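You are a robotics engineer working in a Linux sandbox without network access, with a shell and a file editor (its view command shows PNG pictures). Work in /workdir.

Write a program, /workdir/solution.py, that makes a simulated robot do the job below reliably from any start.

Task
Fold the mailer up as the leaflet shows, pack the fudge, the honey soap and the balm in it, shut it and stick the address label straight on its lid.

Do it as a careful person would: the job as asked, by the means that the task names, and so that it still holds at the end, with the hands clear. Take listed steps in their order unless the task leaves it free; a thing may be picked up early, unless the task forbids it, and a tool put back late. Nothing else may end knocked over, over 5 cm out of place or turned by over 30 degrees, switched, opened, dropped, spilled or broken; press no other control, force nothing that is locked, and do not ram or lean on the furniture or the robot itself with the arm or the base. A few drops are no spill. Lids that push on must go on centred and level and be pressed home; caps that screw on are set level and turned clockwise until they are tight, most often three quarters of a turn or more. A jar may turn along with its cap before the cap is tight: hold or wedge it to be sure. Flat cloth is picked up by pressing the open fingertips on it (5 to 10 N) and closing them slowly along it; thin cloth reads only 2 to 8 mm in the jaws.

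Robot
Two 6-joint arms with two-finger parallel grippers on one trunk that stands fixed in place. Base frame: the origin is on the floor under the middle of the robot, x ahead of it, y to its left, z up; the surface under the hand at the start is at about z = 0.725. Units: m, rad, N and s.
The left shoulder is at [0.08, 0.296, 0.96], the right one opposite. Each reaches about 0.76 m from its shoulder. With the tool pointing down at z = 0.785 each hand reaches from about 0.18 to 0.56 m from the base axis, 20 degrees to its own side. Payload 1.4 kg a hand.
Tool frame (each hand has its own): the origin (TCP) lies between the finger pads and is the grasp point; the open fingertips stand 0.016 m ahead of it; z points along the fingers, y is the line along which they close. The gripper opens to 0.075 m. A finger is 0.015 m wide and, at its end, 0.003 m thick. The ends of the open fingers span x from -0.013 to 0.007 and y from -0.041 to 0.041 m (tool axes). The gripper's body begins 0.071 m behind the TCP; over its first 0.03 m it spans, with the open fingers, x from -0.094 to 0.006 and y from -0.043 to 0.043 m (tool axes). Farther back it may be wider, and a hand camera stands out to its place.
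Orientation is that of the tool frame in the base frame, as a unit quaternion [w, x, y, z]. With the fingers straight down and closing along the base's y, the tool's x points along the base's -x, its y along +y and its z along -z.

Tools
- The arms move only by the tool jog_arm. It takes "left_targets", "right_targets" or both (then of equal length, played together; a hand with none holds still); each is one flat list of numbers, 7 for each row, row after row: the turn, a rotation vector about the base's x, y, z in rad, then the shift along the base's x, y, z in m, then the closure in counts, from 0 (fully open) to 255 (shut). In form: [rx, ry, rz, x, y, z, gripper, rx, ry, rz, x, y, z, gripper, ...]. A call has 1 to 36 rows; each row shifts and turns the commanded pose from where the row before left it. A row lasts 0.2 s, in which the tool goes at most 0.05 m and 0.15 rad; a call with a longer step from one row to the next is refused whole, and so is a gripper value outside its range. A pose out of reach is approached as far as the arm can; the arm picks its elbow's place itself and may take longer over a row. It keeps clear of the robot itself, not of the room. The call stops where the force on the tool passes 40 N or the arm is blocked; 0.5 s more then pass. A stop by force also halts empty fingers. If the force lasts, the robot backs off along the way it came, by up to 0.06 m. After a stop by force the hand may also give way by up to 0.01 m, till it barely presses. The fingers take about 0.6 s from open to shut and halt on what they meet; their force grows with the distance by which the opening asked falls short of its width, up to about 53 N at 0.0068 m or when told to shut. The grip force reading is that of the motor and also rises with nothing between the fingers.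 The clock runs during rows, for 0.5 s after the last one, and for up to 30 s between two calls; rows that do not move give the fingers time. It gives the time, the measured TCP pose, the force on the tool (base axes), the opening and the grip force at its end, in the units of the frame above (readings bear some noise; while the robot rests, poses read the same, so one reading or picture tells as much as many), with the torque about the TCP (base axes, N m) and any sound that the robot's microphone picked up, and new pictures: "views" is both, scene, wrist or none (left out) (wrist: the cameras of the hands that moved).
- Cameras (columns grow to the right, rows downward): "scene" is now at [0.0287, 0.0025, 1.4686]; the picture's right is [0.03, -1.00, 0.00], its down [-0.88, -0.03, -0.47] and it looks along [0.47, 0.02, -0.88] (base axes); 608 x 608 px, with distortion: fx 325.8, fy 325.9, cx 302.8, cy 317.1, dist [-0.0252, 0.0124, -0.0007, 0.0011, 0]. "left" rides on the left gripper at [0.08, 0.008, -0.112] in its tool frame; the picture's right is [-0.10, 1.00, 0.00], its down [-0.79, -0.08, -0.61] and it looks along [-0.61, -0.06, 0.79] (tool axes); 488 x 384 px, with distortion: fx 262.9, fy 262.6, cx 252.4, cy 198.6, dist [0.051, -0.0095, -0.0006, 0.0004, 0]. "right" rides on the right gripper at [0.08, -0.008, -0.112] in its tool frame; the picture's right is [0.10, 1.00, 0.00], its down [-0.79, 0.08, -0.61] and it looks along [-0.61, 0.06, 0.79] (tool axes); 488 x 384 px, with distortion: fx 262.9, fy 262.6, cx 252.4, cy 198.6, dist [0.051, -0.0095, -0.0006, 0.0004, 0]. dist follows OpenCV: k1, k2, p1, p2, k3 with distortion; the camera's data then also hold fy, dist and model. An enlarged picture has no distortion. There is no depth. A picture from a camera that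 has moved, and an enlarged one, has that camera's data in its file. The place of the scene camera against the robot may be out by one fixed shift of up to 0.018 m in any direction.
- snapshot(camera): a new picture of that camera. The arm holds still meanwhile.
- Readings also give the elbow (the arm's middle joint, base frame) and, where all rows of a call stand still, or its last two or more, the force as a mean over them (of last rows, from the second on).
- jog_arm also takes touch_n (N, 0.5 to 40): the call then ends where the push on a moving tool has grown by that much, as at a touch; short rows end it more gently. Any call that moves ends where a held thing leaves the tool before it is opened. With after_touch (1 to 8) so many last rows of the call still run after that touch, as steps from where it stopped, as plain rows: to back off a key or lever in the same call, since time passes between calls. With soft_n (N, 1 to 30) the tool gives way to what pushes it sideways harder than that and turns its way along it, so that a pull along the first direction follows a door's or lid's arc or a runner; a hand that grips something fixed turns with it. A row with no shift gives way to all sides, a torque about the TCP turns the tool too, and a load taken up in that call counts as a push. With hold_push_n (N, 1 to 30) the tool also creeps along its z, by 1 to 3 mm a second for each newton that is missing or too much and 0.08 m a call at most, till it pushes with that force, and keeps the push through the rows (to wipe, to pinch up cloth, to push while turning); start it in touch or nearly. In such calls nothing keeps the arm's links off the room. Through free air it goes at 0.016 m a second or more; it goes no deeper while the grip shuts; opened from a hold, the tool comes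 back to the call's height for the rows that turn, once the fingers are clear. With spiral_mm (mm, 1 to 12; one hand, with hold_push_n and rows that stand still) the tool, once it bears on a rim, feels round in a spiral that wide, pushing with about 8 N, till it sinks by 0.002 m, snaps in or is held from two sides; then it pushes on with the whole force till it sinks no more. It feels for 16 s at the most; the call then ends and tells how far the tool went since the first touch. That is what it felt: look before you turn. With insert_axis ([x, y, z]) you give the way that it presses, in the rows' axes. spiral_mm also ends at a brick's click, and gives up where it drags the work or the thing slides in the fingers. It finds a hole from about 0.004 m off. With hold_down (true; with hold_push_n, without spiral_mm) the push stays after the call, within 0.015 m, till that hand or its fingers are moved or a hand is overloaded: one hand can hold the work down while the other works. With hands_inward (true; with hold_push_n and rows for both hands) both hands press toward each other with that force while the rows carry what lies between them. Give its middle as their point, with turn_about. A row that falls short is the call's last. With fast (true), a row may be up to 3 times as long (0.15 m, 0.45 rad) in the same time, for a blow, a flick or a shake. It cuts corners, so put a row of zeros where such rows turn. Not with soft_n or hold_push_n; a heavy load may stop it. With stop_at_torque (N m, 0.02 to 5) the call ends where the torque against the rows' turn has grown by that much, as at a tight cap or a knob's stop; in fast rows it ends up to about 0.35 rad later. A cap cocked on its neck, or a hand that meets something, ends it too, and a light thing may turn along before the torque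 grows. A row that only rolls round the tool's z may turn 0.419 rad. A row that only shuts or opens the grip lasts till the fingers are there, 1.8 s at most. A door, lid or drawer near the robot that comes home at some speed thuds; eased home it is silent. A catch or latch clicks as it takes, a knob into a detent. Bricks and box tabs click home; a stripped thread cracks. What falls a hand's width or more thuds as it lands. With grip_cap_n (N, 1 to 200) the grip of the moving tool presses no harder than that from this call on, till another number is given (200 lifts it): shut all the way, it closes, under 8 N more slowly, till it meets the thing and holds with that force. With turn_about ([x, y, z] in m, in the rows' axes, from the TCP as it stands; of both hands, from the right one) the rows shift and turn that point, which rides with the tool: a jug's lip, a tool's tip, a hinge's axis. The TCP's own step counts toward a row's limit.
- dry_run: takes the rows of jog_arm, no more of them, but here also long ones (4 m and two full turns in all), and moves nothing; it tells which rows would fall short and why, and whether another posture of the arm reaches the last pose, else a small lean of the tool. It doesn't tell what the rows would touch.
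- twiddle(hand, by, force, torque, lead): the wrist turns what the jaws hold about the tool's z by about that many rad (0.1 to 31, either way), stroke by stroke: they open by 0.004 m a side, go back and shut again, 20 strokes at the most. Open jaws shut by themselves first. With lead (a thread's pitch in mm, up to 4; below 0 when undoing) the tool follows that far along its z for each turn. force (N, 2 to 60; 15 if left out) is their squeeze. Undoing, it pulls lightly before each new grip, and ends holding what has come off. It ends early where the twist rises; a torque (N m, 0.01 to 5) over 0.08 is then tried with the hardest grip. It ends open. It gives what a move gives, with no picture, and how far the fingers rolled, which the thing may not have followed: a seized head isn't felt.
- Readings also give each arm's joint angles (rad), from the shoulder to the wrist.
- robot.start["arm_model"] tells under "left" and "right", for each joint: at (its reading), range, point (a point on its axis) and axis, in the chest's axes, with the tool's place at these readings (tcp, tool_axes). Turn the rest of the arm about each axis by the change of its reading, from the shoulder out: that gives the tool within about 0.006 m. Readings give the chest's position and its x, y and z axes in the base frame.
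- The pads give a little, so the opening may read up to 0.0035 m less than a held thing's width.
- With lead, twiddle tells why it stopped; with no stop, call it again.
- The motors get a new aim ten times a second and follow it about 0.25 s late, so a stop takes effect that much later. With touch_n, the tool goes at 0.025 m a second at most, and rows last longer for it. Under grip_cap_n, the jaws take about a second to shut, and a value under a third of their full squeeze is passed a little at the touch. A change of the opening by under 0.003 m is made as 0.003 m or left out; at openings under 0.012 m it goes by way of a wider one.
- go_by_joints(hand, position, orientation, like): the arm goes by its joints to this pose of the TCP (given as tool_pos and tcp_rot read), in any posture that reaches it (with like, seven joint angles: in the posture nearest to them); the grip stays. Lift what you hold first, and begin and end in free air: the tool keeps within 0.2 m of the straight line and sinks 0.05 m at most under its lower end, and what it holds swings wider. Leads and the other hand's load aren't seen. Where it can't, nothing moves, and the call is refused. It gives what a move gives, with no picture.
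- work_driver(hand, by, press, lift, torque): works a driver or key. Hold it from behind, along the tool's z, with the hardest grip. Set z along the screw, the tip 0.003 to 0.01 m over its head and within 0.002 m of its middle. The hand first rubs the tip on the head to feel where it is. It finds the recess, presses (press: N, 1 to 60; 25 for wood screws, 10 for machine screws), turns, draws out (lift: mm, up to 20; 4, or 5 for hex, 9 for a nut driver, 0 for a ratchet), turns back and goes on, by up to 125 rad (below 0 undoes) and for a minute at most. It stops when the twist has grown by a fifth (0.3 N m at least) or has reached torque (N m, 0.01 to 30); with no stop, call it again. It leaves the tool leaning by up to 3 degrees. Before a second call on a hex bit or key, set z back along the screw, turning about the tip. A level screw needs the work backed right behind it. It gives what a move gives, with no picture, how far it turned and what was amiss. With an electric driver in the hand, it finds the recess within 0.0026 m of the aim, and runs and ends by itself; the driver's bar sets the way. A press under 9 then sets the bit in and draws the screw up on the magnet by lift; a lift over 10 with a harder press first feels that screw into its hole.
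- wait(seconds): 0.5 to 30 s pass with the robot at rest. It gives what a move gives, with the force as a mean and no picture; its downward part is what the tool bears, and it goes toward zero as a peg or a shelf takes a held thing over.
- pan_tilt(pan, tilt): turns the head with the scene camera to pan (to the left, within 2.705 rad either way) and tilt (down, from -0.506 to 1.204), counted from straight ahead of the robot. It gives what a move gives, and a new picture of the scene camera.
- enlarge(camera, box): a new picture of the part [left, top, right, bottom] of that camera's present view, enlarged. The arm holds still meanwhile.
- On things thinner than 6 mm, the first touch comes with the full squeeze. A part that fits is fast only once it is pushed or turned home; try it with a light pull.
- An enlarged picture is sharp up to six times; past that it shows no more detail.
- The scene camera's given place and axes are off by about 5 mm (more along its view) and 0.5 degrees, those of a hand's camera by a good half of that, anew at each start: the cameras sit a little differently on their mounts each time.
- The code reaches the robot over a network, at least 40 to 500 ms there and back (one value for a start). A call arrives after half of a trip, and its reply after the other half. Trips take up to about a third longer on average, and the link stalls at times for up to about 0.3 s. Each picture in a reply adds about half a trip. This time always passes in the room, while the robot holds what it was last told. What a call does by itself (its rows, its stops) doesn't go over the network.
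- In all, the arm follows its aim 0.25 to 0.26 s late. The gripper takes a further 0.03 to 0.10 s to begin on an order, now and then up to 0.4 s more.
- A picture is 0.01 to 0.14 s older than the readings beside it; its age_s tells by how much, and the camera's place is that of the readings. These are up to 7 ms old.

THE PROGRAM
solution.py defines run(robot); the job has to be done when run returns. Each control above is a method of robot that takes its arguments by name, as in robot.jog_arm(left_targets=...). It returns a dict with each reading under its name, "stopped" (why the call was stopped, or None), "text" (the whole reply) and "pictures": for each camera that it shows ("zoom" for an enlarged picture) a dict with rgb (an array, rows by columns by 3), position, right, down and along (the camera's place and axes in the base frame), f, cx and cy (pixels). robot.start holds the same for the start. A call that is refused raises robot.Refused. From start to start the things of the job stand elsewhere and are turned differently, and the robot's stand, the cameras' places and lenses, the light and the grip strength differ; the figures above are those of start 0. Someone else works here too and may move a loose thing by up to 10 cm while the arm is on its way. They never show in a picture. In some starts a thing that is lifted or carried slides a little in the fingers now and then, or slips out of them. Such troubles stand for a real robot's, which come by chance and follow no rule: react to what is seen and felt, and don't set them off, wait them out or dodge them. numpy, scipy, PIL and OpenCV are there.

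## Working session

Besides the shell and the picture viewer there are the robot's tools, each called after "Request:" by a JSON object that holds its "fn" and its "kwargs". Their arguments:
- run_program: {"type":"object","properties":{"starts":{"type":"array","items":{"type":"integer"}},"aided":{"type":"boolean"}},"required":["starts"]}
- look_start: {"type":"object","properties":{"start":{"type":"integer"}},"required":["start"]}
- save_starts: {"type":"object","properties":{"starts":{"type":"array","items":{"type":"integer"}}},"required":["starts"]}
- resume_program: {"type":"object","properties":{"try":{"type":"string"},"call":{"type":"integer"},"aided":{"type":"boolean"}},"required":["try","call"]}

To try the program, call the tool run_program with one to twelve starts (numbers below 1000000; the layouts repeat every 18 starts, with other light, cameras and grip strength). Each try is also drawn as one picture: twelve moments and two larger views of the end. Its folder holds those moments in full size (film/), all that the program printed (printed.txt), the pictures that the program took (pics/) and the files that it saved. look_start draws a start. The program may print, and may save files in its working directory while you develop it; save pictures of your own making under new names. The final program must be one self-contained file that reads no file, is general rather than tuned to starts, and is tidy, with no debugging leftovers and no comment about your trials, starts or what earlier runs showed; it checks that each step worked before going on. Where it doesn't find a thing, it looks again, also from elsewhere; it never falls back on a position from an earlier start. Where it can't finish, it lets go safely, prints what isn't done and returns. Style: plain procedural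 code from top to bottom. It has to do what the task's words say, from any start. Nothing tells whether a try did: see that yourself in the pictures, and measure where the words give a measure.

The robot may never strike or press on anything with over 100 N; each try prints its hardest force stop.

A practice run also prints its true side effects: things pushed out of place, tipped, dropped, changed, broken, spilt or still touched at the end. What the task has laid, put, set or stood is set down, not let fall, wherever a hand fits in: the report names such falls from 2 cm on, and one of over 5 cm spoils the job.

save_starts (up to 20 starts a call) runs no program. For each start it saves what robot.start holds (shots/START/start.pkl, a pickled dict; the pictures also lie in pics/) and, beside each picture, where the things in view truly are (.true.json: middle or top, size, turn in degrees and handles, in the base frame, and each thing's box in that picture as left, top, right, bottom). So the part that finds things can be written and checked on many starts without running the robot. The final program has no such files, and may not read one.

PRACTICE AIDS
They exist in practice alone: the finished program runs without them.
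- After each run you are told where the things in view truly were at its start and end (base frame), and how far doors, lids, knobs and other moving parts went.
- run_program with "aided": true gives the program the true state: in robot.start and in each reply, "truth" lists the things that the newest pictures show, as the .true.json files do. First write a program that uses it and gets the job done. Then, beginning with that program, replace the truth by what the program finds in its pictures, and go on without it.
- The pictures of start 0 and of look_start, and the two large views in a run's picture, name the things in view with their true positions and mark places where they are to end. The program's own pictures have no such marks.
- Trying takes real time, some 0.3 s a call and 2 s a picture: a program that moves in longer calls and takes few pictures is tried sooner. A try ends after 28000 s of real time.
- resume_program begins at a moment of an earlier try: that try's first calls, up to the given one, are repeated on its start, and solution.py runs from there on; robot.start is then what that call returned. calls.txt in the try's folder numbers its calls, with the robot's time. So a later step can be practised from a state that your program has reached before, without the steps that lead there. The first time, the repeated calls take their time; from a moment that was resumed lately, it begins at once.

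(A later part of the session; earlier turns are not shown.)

```bash
cd /workdir && cat src/35_model.py src/45_track.py; cat dev/devtools.py dev/build.py dev/a.py dev/r.py dev/g.sh
```

```text
# ---------------------------------------------------------------- the mailer's panels and creases

CARD = 3.0
HALF_PANELS = {  # parent, crease's axis, a point on it, outline of the left half or left panel on the flat blank
    "floor": (None, Y, (0, 0), [(-56.5, 0), (-56.5, 93.4), (56.5, 93.4), (56.5, 0)]),
    "front": ("floor", Y, (-56.5, 0), [(-108.2, 0), (-111.3, 7.4), (-118.7, 10.5), (-118.7, 90.3), (-56.5, 90.3), (-56.5, 0)]),
    "back": ("floor", -Y, (56.5, 0), [(56.5, 0), (56.5, 90.3), (119.06, 90.3), (119.06, 0)]),
    "lid": ("back", -Y, (119.06, 0), [(119.06, 0), (119.06, 83.6), (228.6, 83.6), (228.6, 0)]),
    "tuck": ("lid", -Y, (228.6, 0), [(228.6, 0), (228.6, 77.6), (266, 77.6), (275, 75.2), (282.8, 68), (286, 60), (286, 0)]),
    "front ear": ("front", X, (0, 89.85), [(-116.9, 89.85), (-115, 117.8), (-101.8, 142.3), (-63.6, 142.3), (-59.8, 138.6), (-59.8, 89.85)]),
    "back ear": ("back", X, (0, 89.85), [(59.8, 89.85), (59.8, 138.6), (63.6, 142.3), (101.8, 142.3), (115, 117.8), (116.9, 89.85)]),
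    "wing": ("lid", X, (0, 82.1), [(122, 82.1), (126.6, 99.2), (133.8, 109.6), (143.9, 119), (156, 127.8), (169.2, 136.3),
                                   (203.8, 136.3), (223.2, 82.1)]),
    "outer": ("floor", X, (0, 93.4), [(-57.9, 93.4), (-57.9, 156.3), (57.9, 156.3), (57.9, 93.4)]),
    "top": ("outer", X, (0, 156.3), [(-53.8, 156.3), (-53.8, 163.1), (53.8, 163.1), (53.8, 156.3)]),
    "inner": ("top", X, (0, 163.1), [(-53.6, 163.1), (-50.9, 224), (50.9, 224), (53.6, 163.1)]),
}


def build_panels():
    panels = {}
    for name, (parent, axis, (u, v), half) in HALF_PANELS.items():
        half = np.array(half, float)
        if v == 0:
            panels[name] = (parent, axis, vec(u, 0, CARD / 2), np.vstack([half, half[-2:0:-1] * [1, -1]]))
        for side in SIDES if v else ():
            above = parent if parent in panels else f"{side} {parent}"
            panels[f"{side} {name}"] = (above, SIGN[side] * axis, vec(0, SIGN[side] * v, CARD / 2), (half * [1, SIGN[side]])[::SIGN[side]])
    return panels


PANELS = build_panels()


def panel_pose(name, angles):
    """Carries points of a panel from the flat blank to their place in the mailer's frame."""
    parent, axis, point, _ = PANELS[name]
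    return np.eye(4) if parent is None else panel_pose(parent, angles) @ turn(axis, angles.get(name, 0.0), point)


# ---------------------------------------------------------------- following the mailer as it is folded

def rim_samples(outline, spacing=5.0):
    """Points along a panel's outline on both faces, with the outline's direction at each."""
    points, tangents = [], []
    for a, b in zip(outline, np.roll(outline, -1, 0)):
        count = int(np.linalg.norm(b - a) / spacing)
        for k in range(count):
            points += [(*(a + (b - a) * (k + 0.5) / count), w) for w in (0.0, CARD)]
            tangents += [(*unit(b - a), 0.0)] * 2
    return np.array(points), np.array(tangents)


RIMS = {name: rim_samples(panel[3]) for name, panel in PANELS.items()}


def corners(name, box, angles):
    outline = PANELS[name][3]
    return apply(box @ panel_pose(name, angles), [(*p, w) for w in (0.0, CARD) for p in outline])


def silhouette(view, box, angles):
    mask = np.zeros(view["yellow"].shape, np.uint8)
    for name in PANELS:
        hull = cv2.convexHull(np.clip(project(view, corners(name, box, angles)), -4000, 4000).astype(np.float32))
        cv2.fillConvexPoly(mask, np.round(hull * 16).astype(np.int32), 1, shift=4)
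    return mask


def placed_rims(box, angles):
    poses = {name: box @ panel_pose(name, angles) for name in PANELS}
    points = np.vstack([apply(poses[name], RIMS[name][0]) for name in PANELS])
    tangents = np.vstack([RIMS[name][1] @ poses[name][:3, :3].T for name in PANELS])
    middles = np.vstack([[apply(poses[name], RIMS[name][0].mean(0))] * len(RIMS[name][0]) for name in PANELS])
    return points, tangents, unit(points - middles)


def fit_mailer(view, box, angles, loose, reaches=(30, 20, 12, 8, 5, 3, 3)):
    """The pose, and the crease angles named in loose (with their spreads), that match the card's silhouette."""
    names = list(loose)
    spread = np.r_[20, 20, 8, [loose[name] for name in names]]

    def state(x):
        return box @ shift(x[0], x[1], 0) @ turn(Z, x[2]), {**angles, **{n: angles.get(n, 0.0) + d for n, d in zip(names, x[3:])}}

    x = np.zeros(len(spread))
    for reach in reaches:
        points, tangents, outward = placed_rims(*state(x))
        spots, across, found = find_edges(view, points, outward, tangents, reach)
        model = project(view, points)
        rim = (sample(silhouette(view, *state(x)), model + 2.0 * across, 0) == 0) & (sample(unhidden(view), model, 0) == 1)
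        found &= rim

        def miss(x):
            return ((project(view, placed_rims(*state(x))[0][found]) - spots[found]) * across[found]).sum(1)

        for _ in range(2):
            scale = max(0.7, (reach - 2) / 4)
            weight = 0.4 / scale / np.sqrt(1 + (miss(x) / scale) ** 2)
            x, _ = gauss_newton(lambda x: np.r_[weight * miss(x), x / spread], x, np.full(len(x), 0.01), 1)
    return state(x)


def mismatch(view, box, angles):
    """Card that is seen outside the model's silhouette and table that is seen inside it, as a share of the silhouette."""
    shape, rim = silhouette(view, box, angles), np.ones((7, 7), np.uint8)
    card = (view["yellow"] > 0.2) & (cv2.dilate(shape, rim) == 0) & on_table(view)
    return (card.sum() + (colour(view, "teal")[cv2.erode(shape, rim) == 1] > 0.5).sum()) / max(1, shape.sum())


def on_table(view):
    """The pixels that show the table or what stands before it, but for the leaflet."""
    mask = np.zeros(view["yellow"].shape, np.uint8)
    table = np.c_[S["table"][:, 0], np.full(len(S["table"]), TABLE)]
    for points, value in ((table, 1), (S["things"].get("leaflet"), 0)):
        if points is not None:
            hull = cv2.convexHull(np.clip(project(view, points), -4000, 4000).astype(np.int32))
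            cv2.fillConvexPoly(mask, hull, value)
            cv2.polylines(mask, [hull], True, 0, 25)
    return mask == 1


def search_mailer(view):
    """Where the mailer's present shape lies, after it has been moved a long way."""
    xs, best = np.arange(-420, 421, 4.0), (-np.inf, None)
    card = ((view["yellow"] > 0.2) & on_table(view)) - (colour(view, "teal") > 0.5).astype(np.float32)
    frame = shift(S["box"][:3, 3])
    flat = np.pad(from_above(view, card, frame, xs, xs), 40)
    for angle in range(-45, 46, 5):
        shape = from_above(view, silhouette(view, S["box"] @ turn(Z, angle), S["angles"]).astype(np.float32), frame, xs, xs)
        score = cv2.matchTemplate(flat, shape, cv2.TM_CCORR)
        i, j = np.unravel_index(score.argmax(), score.shape)
        best = max(best, (score[i, j], shift(4.0 * (i - 40), 4.0 * (j - 40), 0) @ S["box"] @ turn(Z, angle)), key=lambda found: found[0])
    return best[1]


def look_at_mailer(*others, **loose):
    """Updates the mailer's pose and creases from the scene camera. Where they fit badly, the other sets of angles are tried too."""
    if not S["robot"]:
        return mind(S["box"])

    def fitted(box, angles):
        spreads = {name: 8.0 for name, angle in angles.items() if angle and name not in S["firm"]}
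        box, angles = fit_mailer(view, box, angles, {**spreads, **loose})
        return mismatch(view, box, angles), box, angles

    for search in (False, True):
        if search:
            S["box"] = search_mailer(snapshot("scene"))
        view = close_up(np.vstack([corners(name, S["box"], S["angles"]) for name in PANELS]), 16)
        best = fitted(S["box"], S["angles"])
        if best[0] > 0.004:
            best = min([best] + [fitted(best[1], {**S["angles"], **other}) for other in others], key=lambda found: found[0])
        print("   look", round(best[0], 4), search)  #D
        if best[0] < 0.06:
            break
    _, S["box"], S["angles"] = best
    if best[0] > 0.01: overlay("look%d" % S["robot"].n, view)  #D


# ---------------------------------------------------------------- DEV ONLY
import pickle, base64, zlib, traceback, time
DEBUG, WHY, LOOK = 1, [], False
np.set_printoptions(precision=1, suppress=True, linewidth=220)
_log, say = open("log.txt", "w", buffering=1), print
def print(*a, **k):
    if S.get("robot", 1): say(*a, **k, file=_log)
class Counting:
    def __init__(self, robot, n): self.r, self.n, self.start, self.Refused, self.truth = robot, n, robot.start, robot.Refused, {}
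    def __getattr__(self, name):
        def f(**kw):
            self.n += 1
            out = getattr(self.r, name)(**kw)
            if out.get("truth"): self.truth.update({t["name"]: t for t in out["truth"]}); self.fresh = {t["name"]: t for t in out["truth"]}
            if out.get("stopped"): print("   [stop]", self.n, str(out["stopped"])[:150])
            for k, v in out.items():
                if "out of reach" in k: print("   [SHORT]", self.n, k[:5], v[:150])
            if name in ("jog_arm", "wait"):
                for line in out["text"].split("\n"):
                    if not re.match(r"t:|left[_ ]|right[_ ]|chest|head pan|stops so far|stopped|truth|picture", line) and line.strip(): print("   [note]", self.n, line[:160])
            return out
        return f
def mark(name):
    st = {k: v for k, v in S.items() if k != "robot"}
    st["reply"] = {k: v for k, v in st["reply"].items() if k != "pictures"}
    st["overview"] = dict(st["overview"], rgb=np.zeros((608, 608, 0)), yellow=None, purple=None, green=None, teal=None, white=None)
    pickle.dump((S["robot"].n, st), open(f"state_{name}.pkl", "wb"))
    print("MARK", name, "call", S["robot"].n, "t", S["reply"]["t"])
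def restore(robot):
    n, st = pickle.loads(zlib.decompress(base64.b64decode(STATE)))
    S.clear(); S.update(st); S["robot"] = Counting(robot, n)
    S.setdefault("things", {}); S.setdefault("firm", set())
    for sd in SIDES: S[sd].setdefault("load", []); S[sd].setdefault("lost", False)
SHORT = {"front wall": "F", "back wall": "B", "lid": "L", "tuck flap": "T", "front ear": "fe", "back ear": "be", "outer wall": "o", "wall top": "t", "inner wall": "i", "lid wing": "w"}
def truth(tag="", look=None):
    if not S["robot"]: return
    if LOOK if look is None else look:
        close_up(apply(S["box"], [(-130, -200, 0), (-130, 200, 0), (200, 200, 150), (200, -200, 150)]))
    out = []
    for n, t in sorted(getattr(S["robot"], "fresh", {}).items()):
        if "now" in t:
            n = n[7:]; pre = ""
            for sd in SIDES:
                if n.startswith(sd): pre = sd[0].upper(); n = n[len(sd) + 1:]
            if abs(t["now"]) > 0.6: out.append(f"{pre}{SHORT.get(n, n)}={t['now']:.0f}")
        elif n == "mailer": out.insert(0, f"box{[round(1e3 * c) for c in t['centre']]},{t['yaw']:.0f},{t['tilt']}")
    print("T", S["robot"].n, tag, " ".join(out))
def rep(side, tag=""):
    B = inv(S["box"])
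    print(" ", S["robot"].n, tag, side, "tip", (B @ tip(side))[:3, 3], "aim", (B @ aim(side))[:3, 3], "F", B[:3, :3] @ force(side), "w", round(opening(side), 1))

def show(tag=""):
    B = S["box"]
    print("  SEEN", tag, B[:2, 3], round(heading(B), 1), " ".join("".join(w[0] for w in k.split()) + f"={v:.0f}" for k, v in S["angles"].items() if abs(v) > 0.5 and k not in S["firm"]))
def overlay(name, view=None):
    view = view or close_up(np.vstack([corners(n, S["box"], S["angles"]) for n in PANELS]), 12)
    im = view["rgb"].astype(np.uint8).copy()
    for n in PANELS:
        c = project(view, corners(n, S["box"], S["angles"])); k = len(c) // 2
        cv2.polylines(im, [np.round(c[k:] * 16).astype(np.int32)], True, (255, 0, 0), 1, cv2.LINE_AA, 4)
    cv2.imwrite(name + ".png", im[..., ::-1])
def photo(name, camera=None):
    if not S["robot"]: return
    v = snapshot(camera) if camera else close_up(apply(S["box"], [(-130, -170, 0), (-130, 170, 0), (120, 170, 150), (120, -170, 150)]))
    cv2.imwrite(name + ".png", v["rgb"].astype(np.uint8)[..., ::-1])
def side_hand(p, az, el, spin=0): return hand(p, -az, 0, -(90 - el)) @ turn(Z, spin)
def st(t, *sides):
    if not S["robot"]: return
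    B = inv(S["box"])
    print("  ", t, *[f"{s[0].upper()} {(B @ tip(s))[:3, 3]} aim{(B @ aim(s))[:3, 3]} F{B[:3, :3] @ force(s)} w{opening(s):.1f}" for s in sides], end=" "); truth()
def wz(name, side, box=(190, 110, 310, 200)):
    im = S["robot"].enlarge(camera=side, box=list(box))["pictures"]["zoom"]["rgb"]
    cv2.imwrite(name + ".png", im[..., :3][..., ::-1])
def zoom(name, *pts, margin=10):
    v = close_up(apply(S["box"], pts), margin)
    cv2.imwrite(name + ".png", v["rgb"].astype(np.uint8)[..., ::-1])
def true_pose(t):
    return shift(1e3 * np.array(t["centre"])) @ turn(Z, t["yaw"])
def goods(tag):
    T = S["robot"].truth
    if "mailer" not in T: return
    B = inv(shift(0, 0, -1.5) @ true_pose(T["mailer"]) @ turn(Z, 90))
    if tag == "held": print("     tip", (inv(S["box"]) @ tip("left"))[:3, 3], end="")
    print("   G", tag, *[f"{k} {(B @ true_pose(T[k]))[:3, 3]} {wrap(heading(B @ true_pose(T[k])), 180):.0f} t{T[k]['tilt']}" for k in ("fudge", "honey soap", "balm") if k in T])
def lab(tag):
    v = close_up(apply(tip("right") if tag in ("around", "lifted") else label_spot(), [(80, 80, 60), (-80, -80, 60), (80, -80, -20), (-80, 80, -20)]))
    cv2.imwrite("lab_" + tag + ".png", v["rgb"].astype(np.uint8)[..., ::-1])
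    T = S["robot"].truth; t = T.get("address label")
    if t: B = inv(shift(0, 0, -1.5) @ true_pose(T["mailer"]) @ turn(Z, 90)) @ true_pose(t) @ turn(Z, 90)
    print("   LAB", S["robot"].n, tag, force("right"), round(opening("right"), 1), t and (B[:3, 3], round(heading(B)), t["tilt"], t["foot_top_z"]))
def drive(first=None, last=None, tries=1):
    names = [n for n, _ in JOB]
    for name, step in JOB[names.index(first) + 1 if first else 0:names.index(last) + 1 if last else None]:
        t0 = time.process_time()
        for k in range(tries):
            try:
                step(); break
            except (Failed, S["robot"].Refused) as why:
                print("FAILED", name, why); say("FAILED", name, str(why)[:100]); truth(look=True); photo("failed_" + name + str(k))
                if k == tries - 1: return
                retreat(); look_at_mailer()
        S["at"] = name; print("cpu", round(time.process_time() - t0, 1), end=" "); mark(name)
    say("ALL DONE")
#!/usr/bin/env python3
"""build.py EXPERIMENT [RUN MARK]  -> solution.py"""
import os,sys,glob,pickle,zlib,base64
src=''.join(open(f).read() for f in sorted(glob.glob('/workdir/src/*.py')))
if sys.argv[1]=='final': open('/workdir/solution.py','w').write(''.join(l for l in src.splitlines(True) if not l.rstrip().endswith('#D')));sys.exit()
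src+=open('/workdir/dev/devtools.py').read()
if len(sys.argv)>2:
    d=glob.glob(f'/workdir/runs/{sys.argv[2]}*')[0]
    b=open(f'{d}/state_{sys.argv[3]}.pkl','rb').read()
    src+='STATE=%r\n'%base64.b64encode(zlib.compress(b));print('resume',d.split('/')[-1],'call',pickle.loads(b)[0])
src+='V=%s\n'%os.environ.get('V','None')
src+=open(f'/workdir/dev/{sys.argv[1]}.py').read()
compile(src,'s','exec')
open('/workdir/solution.py','w').write(src)
def run(robot):
    robot = Counting(robot, 0)
    robot.truth.update({t["name"]: t for t in robot.start.get("truth", [])})
    begin(robot)
    drive(None, *(V or ()))
def run(robot):
    restore(robot)
    drive(S["at"], *(V or ()))
#!/bin/bash
# g.sh RUN [PATTERN] : digest of logs
for d in $(ls -d /workdir/runs/$1*); do echo "== $(basename $d)"; grep -E "${2:-FAILED|MARK|place|stop|SHORT|Error}" $d/log.txt | cut -c1-${3:-200}; grep -A12 Traceback $d/printed.txt | tail -6 | cut -c1-200; done
```

```bash
cd /workdir && cat src/78_pack.py src/80_shut.py src/90_label.py
```

```text
# ---------------------------------------------------------------- the goods

GOODS = {  # length and width; across the mailer, where it comes down and where it ends; its lean and yaw there; the hand's pitches
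    "fudge": (90, 48, -46, -46, -12, 0, (30, 26, 34)), "soap": (70, 45, 15, 15, 0, 0, (30, 26, 34)), "balm": (49, 49, 53, 46.5, 0, -90, (12, 5))}


def gripping(T, pitch):
    return T @ hand((0, 0, 7), 0, pitch)


def best_grasp(name, pitches):
    """How comfortable the left hand's best grasp across a good is, the good's pose facing that way, and the hand's pitch."""
    T, found = S["seen"][name], []
    tree = cKDTree(np.vstack([mailer_points(S["box"], S["angles"]), *(points for other, points in S["things"].items() if other != name)]))
    for (k, pitch), yaw in itertools.product(enumerate(pitches), range(0, 360, 30 if name == "balm" else 180)):
        G = gripping(T @ turn(Z, yaw), pitch)
        qs = [posture("left", P) for P in (G, G @ shift(0, 0, -60), up(45, G))]
        if all(q is not None for q in qs):
            found.append((min(15, *(min(ease("left", q), room("left", q, OPEN, tree) + 5) for q in qs)) - 0.5 * k, T @ turn(Z, yaw), pitch))
    return max(found, key=lambda grasp: grasp[0], default=(-100, T, 0))


def pick_up(name, pitches):
    """Grips a good gently and lifts it a little. Gives the hand's pitch."""
    length, width = GOODS[name][:2]
    for _ in range(3):
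        comfort, T, pitch = best_grasp(name, pitches)
        expect(comfort > -3, f"the {name} is out of reach")
        travel({"left": gripping(T, pitch) @ shift(0, 0, -60)}, OPEN)
        quality, seen = fit_thing(snapshot("left"), name, T, (4, 2, 1, 0.4))
        print("   hover", name, round(quality, 2), (inv(T) @ seen)[:3, 3], round(gap(T, seen)[1]), "pitch", pitch, "comfort", round(comfort))  #D
        if quality > 0.45 and gap(T, seen)[0] < 15:
            break
        park("left")
        if gap(shift(find(name)[:3, 3]), shift(T[:3, 3]))[0] < 4:
            seen = T
            travel({"left": gripping(T, pitch) @ shift(0, 0, -60)}, OPEN)
            break
    S["picked"] = G = gripping(up(np.clip(TABLE - seen[2, 3], -6, 6) / 2, seen), pitch)
    go("left", G, speed=100, settle=1)
    go("left", width + 12.0)
    go("left", 0.0, grip_cap_n=6, settle=4)
    expect_grip("left", width - 0.5, 3.5, name)
    del S["things"][name]
    S["left"]["load"] = [(*apply(inv(gripping(np.eye(4), pitch)), (x * (length - width) / 2, 0, 9)), width / 2 + 3) for x in (-1, 1)]
    go("left", up(45, G), speed=100, settle=1)
    expect_grip("left", width - 0.5, 3.5, name)
    return pitch


def let_go(name):
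    expect_grip("left", GOODS[name][1] - 0.5, 3.5, name)
    S["left"]["load"] = []
    go("left", GOODS[name][1] + 4.0, grip_cap_n=200, settle=1)


def in_the_way(points):
    """Whether these points lie where the mailer is to slide or to be folded."""
    return S["sweep"].query(points)[0].min() < 25 or any(
        -170 < u < 310 and v < 255 for place in S["places"] for u, v, _ in apply(inv(place), points[::3]))


def set_aside(name):
    """Moves a good to the nearest free place from which it is easily packed."""
    length, width = GOODS[name][:2]
    others = cKDTree(np.vstack([points for other, points in S["things"].items() if other != name]))
    pitch = best_grasp(name, (20, 10, 30, 0, 40, 50))[2]
    spots = sorted(itertools.product(range(240, 600, 30), range(270, 620, 30)), key=lambda p: np.linalg.norm(p - S["seen"][name][:2, 3]))
    for (x, y), yaw in itertools.product(spots, (0, 30, -30, 60)):
        T = lying(x, y, yaw)
        points = block(T, length, width, 18)
        if (on_top((x, y)) > 75 and others.query(points)[0].min() > 45 and not in_the_way(points)
                and min(leeway("left", gripping(up(h, T), p)) for p in (pitch, GOODS[name][6][0]) for h in (0, 60)) > 10):
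            break
    else:
        raise Failed(f"there is no free place for the {name}")
    G = gripping(T, pick_up(name, (pitch,)))
    travel({"left": up(45, G)})
    go("left", up(1, G), speed=60, settle=1)
    let_go(name)
    go("left", (G @ shift(0, 0, -60), OPEN))
    S["seen"][name], S["things"][name] = T, points
    print("   aside", name, (x, y), yaw)  #D


def packed(name, v, w):
    """The pose of a good in the mailer, this far to the left and this high above the floor."""
    _, width, _, _, lean, yaw, _ = GOODS[name]
    return S["box"] @ shift(6, v, CARD + w + width / 2 * np.sin(np.radians(abs(lean)))) @ turn(X, lean) @ turn(Z, yaw)


def over_tray():
    for name, (_, _, start, _, _, _, pitches) in GOODS.items():
        travel({"left": gripping(packed(name, start, 95), pitches[0])}, 48.0)
        go("left", gripping(packed(name, start, 2), pitches[0]))


def seen_inside(name, v):
    """Where (u, v) in the mailer a good lies that should be about this far to the left."""
    view, tint = close_up(apply(S["box"], [(u, v, 30) for u in (-60, 60) for v in (-95, 95)])), THINGS[name][0]
    colour(view, tint)
    cv2.fillConvexPoly(view[tint], cv2.convexHull(project(view, corners("front", S["box"], S["angles"])).astype(np.int32)), np.nan)
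    quality, T = fit_thing(view, name, S["box"] @ shift(4, v, CARD), (6, 4, 2, 1, 0.4))
    print("   inside", name, round(quality, 2), (inv(S["box"]) @ T)[:2, 3], round(heading(inv(S["box"]) @ T)))  #D
    expect(quality > 0.33, f"the {name} is not seen in its place")
    return apply(inv(S["box"]), T[:3, 3])[:2]


def set_down(name, held):
    """Slides the held good to its place on the floor and leaves it there."""
    end = GOODS[name][3]
    lead("left", packed(name, end, 2) @ held, speed=30, settle=1)
    st("down", "left")  #D
    let_go(name)
    go("left", aim("left") @ shift(0, 0, -20), packed(name, end, 95) @ held, speed=80)


def close_up_to_fudge():
    """Pushes the soap against the fudge, which leaves room for the balm."""
    def pusher(v, w):
        return S["box"] @ hand((5, v, CARD + w), 0, 30)

    go("left", (pusher(50, 95), 0.0), pusher(50, 8), speed=100, settle=1)
    lead("left", pusher(50, 8), settle=1)
    for _ in range(2):
        lead("left", pusher(27.5, 8), speed=40, settle=1)
    go("left", pusher(40, 10), pusher(40, 95), speed=100)


def put_right(name):
    """Looks where a packed good lies, and shifts it if a wing or the tuck flap would come down on it."""
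    length, width, _, end, _, _, pitches = GOODS[name]
    held = gripping(np.eye(4), pitches[0])
    for tries in range(3):
        park("left")
        look_at_mailer()
        u, v = seen_inside(name, 0 if name == "soap" else end)
        goods(name)  #D
        if name == "soap" or (u - length / 2 > -47 and abs(end) - 5 < abs(v) < 74.5 - width / 2):
            return
        expect(tries < 2, f"the {name} lies in the lid's way")
        there = shift((u - 5) * S["box"][:3, 0]) @ packed(name, v, 0) @ held
        travel({"left": up(95, there)}, width + 10.0)
        go("left", up(25, there), speed=80, settle=1)
        lead("left", there, speed=50, settle=1)
        go("left", 0.0, grip_cap_n=6, settle=4)
        set_down(name, held)


def pack(name):
    """Sets a good down in its place in the mailer, after a look at how it sits in the hand."""
    _, width, start, _, _, _, pitches = GOODS[name]
    find(name)
    if best_grasp(name, pitches)[0] < 3:
        set_aside(name)
    held = gripping(np.eye(4), pick_up(name, pitches))
    travel({"left": packed(name, start, 95) @ held})
    expect_grip("left", width - 0.5, 3.5, name)
    if name != "balm":
        quality, seen = fit_thing(snapshot("left"), name, tip("left") @ inv(held), (4, 2, 1, 0.4))
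        along, _, rise = (held @ inv(tip("left")) @ seen)[:3, 3]
        print("   in hand", name, round(quality, 2), (held @ inv(tip("left")) @ seen)[:3, 3]); goods("held")  #D
        held = shift(-along, 0, -np.clip(rise, -3, 3) / 2) @ held if quality > 0.4 else held
    go("left", packed(name, start, 80) @ held, packed(name, start, 30) @ held, speed=80, settle=1)
    for w in (30, 2):
        lead("left", packed(name, start, w) @ held, speed=40, settle=1)
    set_down(name, held)
    if name == "soap":
        close_up_to_fudge()
    put_right(name)


# ---------------------------------------------------------------- shutting

def hold_by_rim(side):
    """Holds the mailer down by the top of a side wall, clear of the lid's way."""
    spot = from_side(side, (-10, SIGN[side] * 89, 68), -8, 52)
    travel({side: up(60, spot)}, 0.0)
    go(side, up(5, spot), settle=1)
    lead(side, up(5, spot), settle=1)
    bear_down(side, spot, 10)
    st("rim", side)  #D


def shut_lid(side):
    """One finger draws the lid forward; the other bends the tuck flap in, so that it goes down behind the front wall."""
    def outside(name, lid, tuck, r):
        return on_lid(name, (228.6 + r, SIGN[side] * 8, 0), back=90, lid=lid, tuck=tuck)

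    def drawing(lid, lean, width=OPEN, back=31):
        along = vec(-np.sin(np.radians(lean)), 0, np.cos(np.radians(lean)))
        p = outside("lid", lid, 0, -back) if lid > lean else outside("lid", lid, 0, 2) - (back + 2) * along
        return across(p, lean, side, 18) @ shift(0, -SIGN[side] * width / 2, 0), width

    def squeezing(lid, tuck):
        du, _, dw = outside("lid", lid, tuck, -31) - outside("tuck", lid, tuck, 28)
        return drawing(lid, np.degrees(np.arctan2(dw, du)), float(np.hypot(du, dw)))

    behind = drawing(S["angles"]["lid"] - 7, 15, back=20)[0]
    travel({side: up(70, behind)}, OPEN)
    go(side, behind, speed=100, settle=1)
    st("behind", side)  #D
    for state in ((0, 15, OPEN, 28), (15, 10), (28, 3), (40, -6), (48, -12), (48, -10, 62.0)):
        lead(side, *drawing(*state), settle=1)
        st(state, side)  #D
    for state in ((50, 80), (51, 92)):
        lead(side, *squeezing(*state), settle=1)
        st(state, side)  #D
    ease_off(OTHER[side])
    for state in ((52, 103), (54, 114), (62, 116), (71, 112)):
        lead(side, *squeezing(*state), settle=1)
        st(state, side)  #D
    for state in ((73, 18, 43.0), (76, 12, 48.0), (83, 8, 50.0), (90, 5, 50.0), (92, 5, 50.0)):
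        lead(side, *drawing(*state), settle=1)
        st(state, side)  #D
    pause(8)
    st("held", side)  #D
    ease_off(side)
    S["angles"].update(back=90.0, lid=90.0, tuck=90.0)
    park(*SIDES)
    look_at_mailer({"lid": 60.0}, {"lid": 20.0}, {"lid": -15.0}, lid=10)
    show(); truth()  #D
    expect(S["angles"]["lid"] > 83, "the lid is not shut")


# ---------------------------------------------------------------- the label

LABEL_WAYS = [(swing, flip) for flip, swings in ((-1, (-30, -15, 0, -45, 15)), (1, (30, 45, 15, 60, 0))) for swing in swings]


def label_spot():
    return S["box"] @ shift(0, -18, 65.7)


def pinching(label, way, tilt, bent):
    """The fingers round the label's free end, tilted by one angle while that end is bent up by another."""
    swing, flip = way
    end = apply(turn(Y, bent, (-16, 0, 0)), (-42.5, 0, 0))
    return label @ shift(end) @ turn(Y, tilt) @ shift(12, 0, 0) @ turn(Z, swing) @ turn(X, 90 * flip) @ hand((0, 0, 0), 0, 90)


def lowest_tilt(label, way):
    for tilt in range(15, 61, 5):
        G = pinching(label, way, tilt, 0)
        if all(leeway("right", T) > 4 for T in (G, up(55, G), shift(-28 * label[:3, 0]) @ G)):
            return tilt
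    return 200


def take_label():
    """Pinches the end that stands out from the feeder and peels the label off. Gives the way it is held."""
    for _ in range(3):
        label = up(75, find("label"))
        way, tilt = min(((way, lowest_tilt(label, way)) for way in LABEL_WAYS), key=lambda w: w[1] + lowest_tilt(label_spot(), w[0]))
        expect(tilt < 90, "the label is out of reach")
        width = 2 * (12 * np.tan(np.radians(tilt)) + 6)
        travel({"right": up(50, shift(-28 * label[:3, 0]) @ pinching(label, way, tilt, 0))}, width)
        view = snapshot("right")
        quality, seen = fit_thing(view, "label", up(-75, label), (2, 1, 0.4))
        print("   hover label", round(quality, 2), (inv(label) @ up(75, seen))[:3, 3], way, tilt, lowest_tilt(label_spot(), way)); cv2.imwrite("label_hover.png", view["rgb"][..., ::-1].astype(np.uint8))  #D
        break
    G = pinching(label, way, tilt, 0)
    go("right", shift(-28 * label[:3, 0]) @ G, G, speed=60, settle=1)
    lead("right", G, settle=1)
    lab("around")  #D
    go("right", *[(pinching(label, way, tilt, tilt * s), width * (1 - s)) for s in (0.25, 0.5, 0.75, 1)], settle=3, grip_cap_n=200)
    go("right", up(55, pinching(label, way, tilt, tilt)), speed=40, settle=1)
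    lab("lifted")  #D
    return way


def lay_label(way):
    """Lays the label on the lid, far end first. The left hand pins it while the right one lets go, then presses it on all over."""
    def holding(slope, height):
        return spot @ shift(42.5, 0, height) @ turn(Y, slope) @ shift(-58.5, 0, 0) @ turn(Y, -slope) @ shift(16, 0, 0) @ pinching(np.eye(4), way, tilt, tilt)

    spot = label_spot()
    tilt = lowest_tilt(spot, way)
    droop = tilt + 7
    travel({"right": holding(droop, 20)})
    lead("right", holding(droop, 6), settle=1)
    lab("above")  #D
    go("right", *[holding(s, 0) for s in np.linspace(droop, 1, 5)], speed=25, settle=1)
    hold("left", spot @ hand((15, 5, 0), -60, 25), 8)
    lab("pinned")  #D
    go("right", 8.0, settle=2)
    go("right", shift(-25 * spot[:3, 0]) @ aim("right"), speed=20, settle=1)
    go("right", up(60, shift(-10 * spot[:3, 0]) @ aim("right")))
    park("right")
    ease_off("left", rise=5)
    lab("left")  #D
    for u, v in ((12, 0), (-12, 0), (-12, 20), (12, 20), (12, -20), (-12, -20)):
        dab = spot @ hand((u, v, 0), -90, 15)
        go("left", (up(14, dab), 42.0), up(4, dab), settle=1)
        bear_down("left", dab, 10)
        go("left", up(2, tip("left")), up(14, tip("left")), speed=60)
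    go("left", up(60, aim("left")))
    park("left")
    lab("pressed")  #D
```

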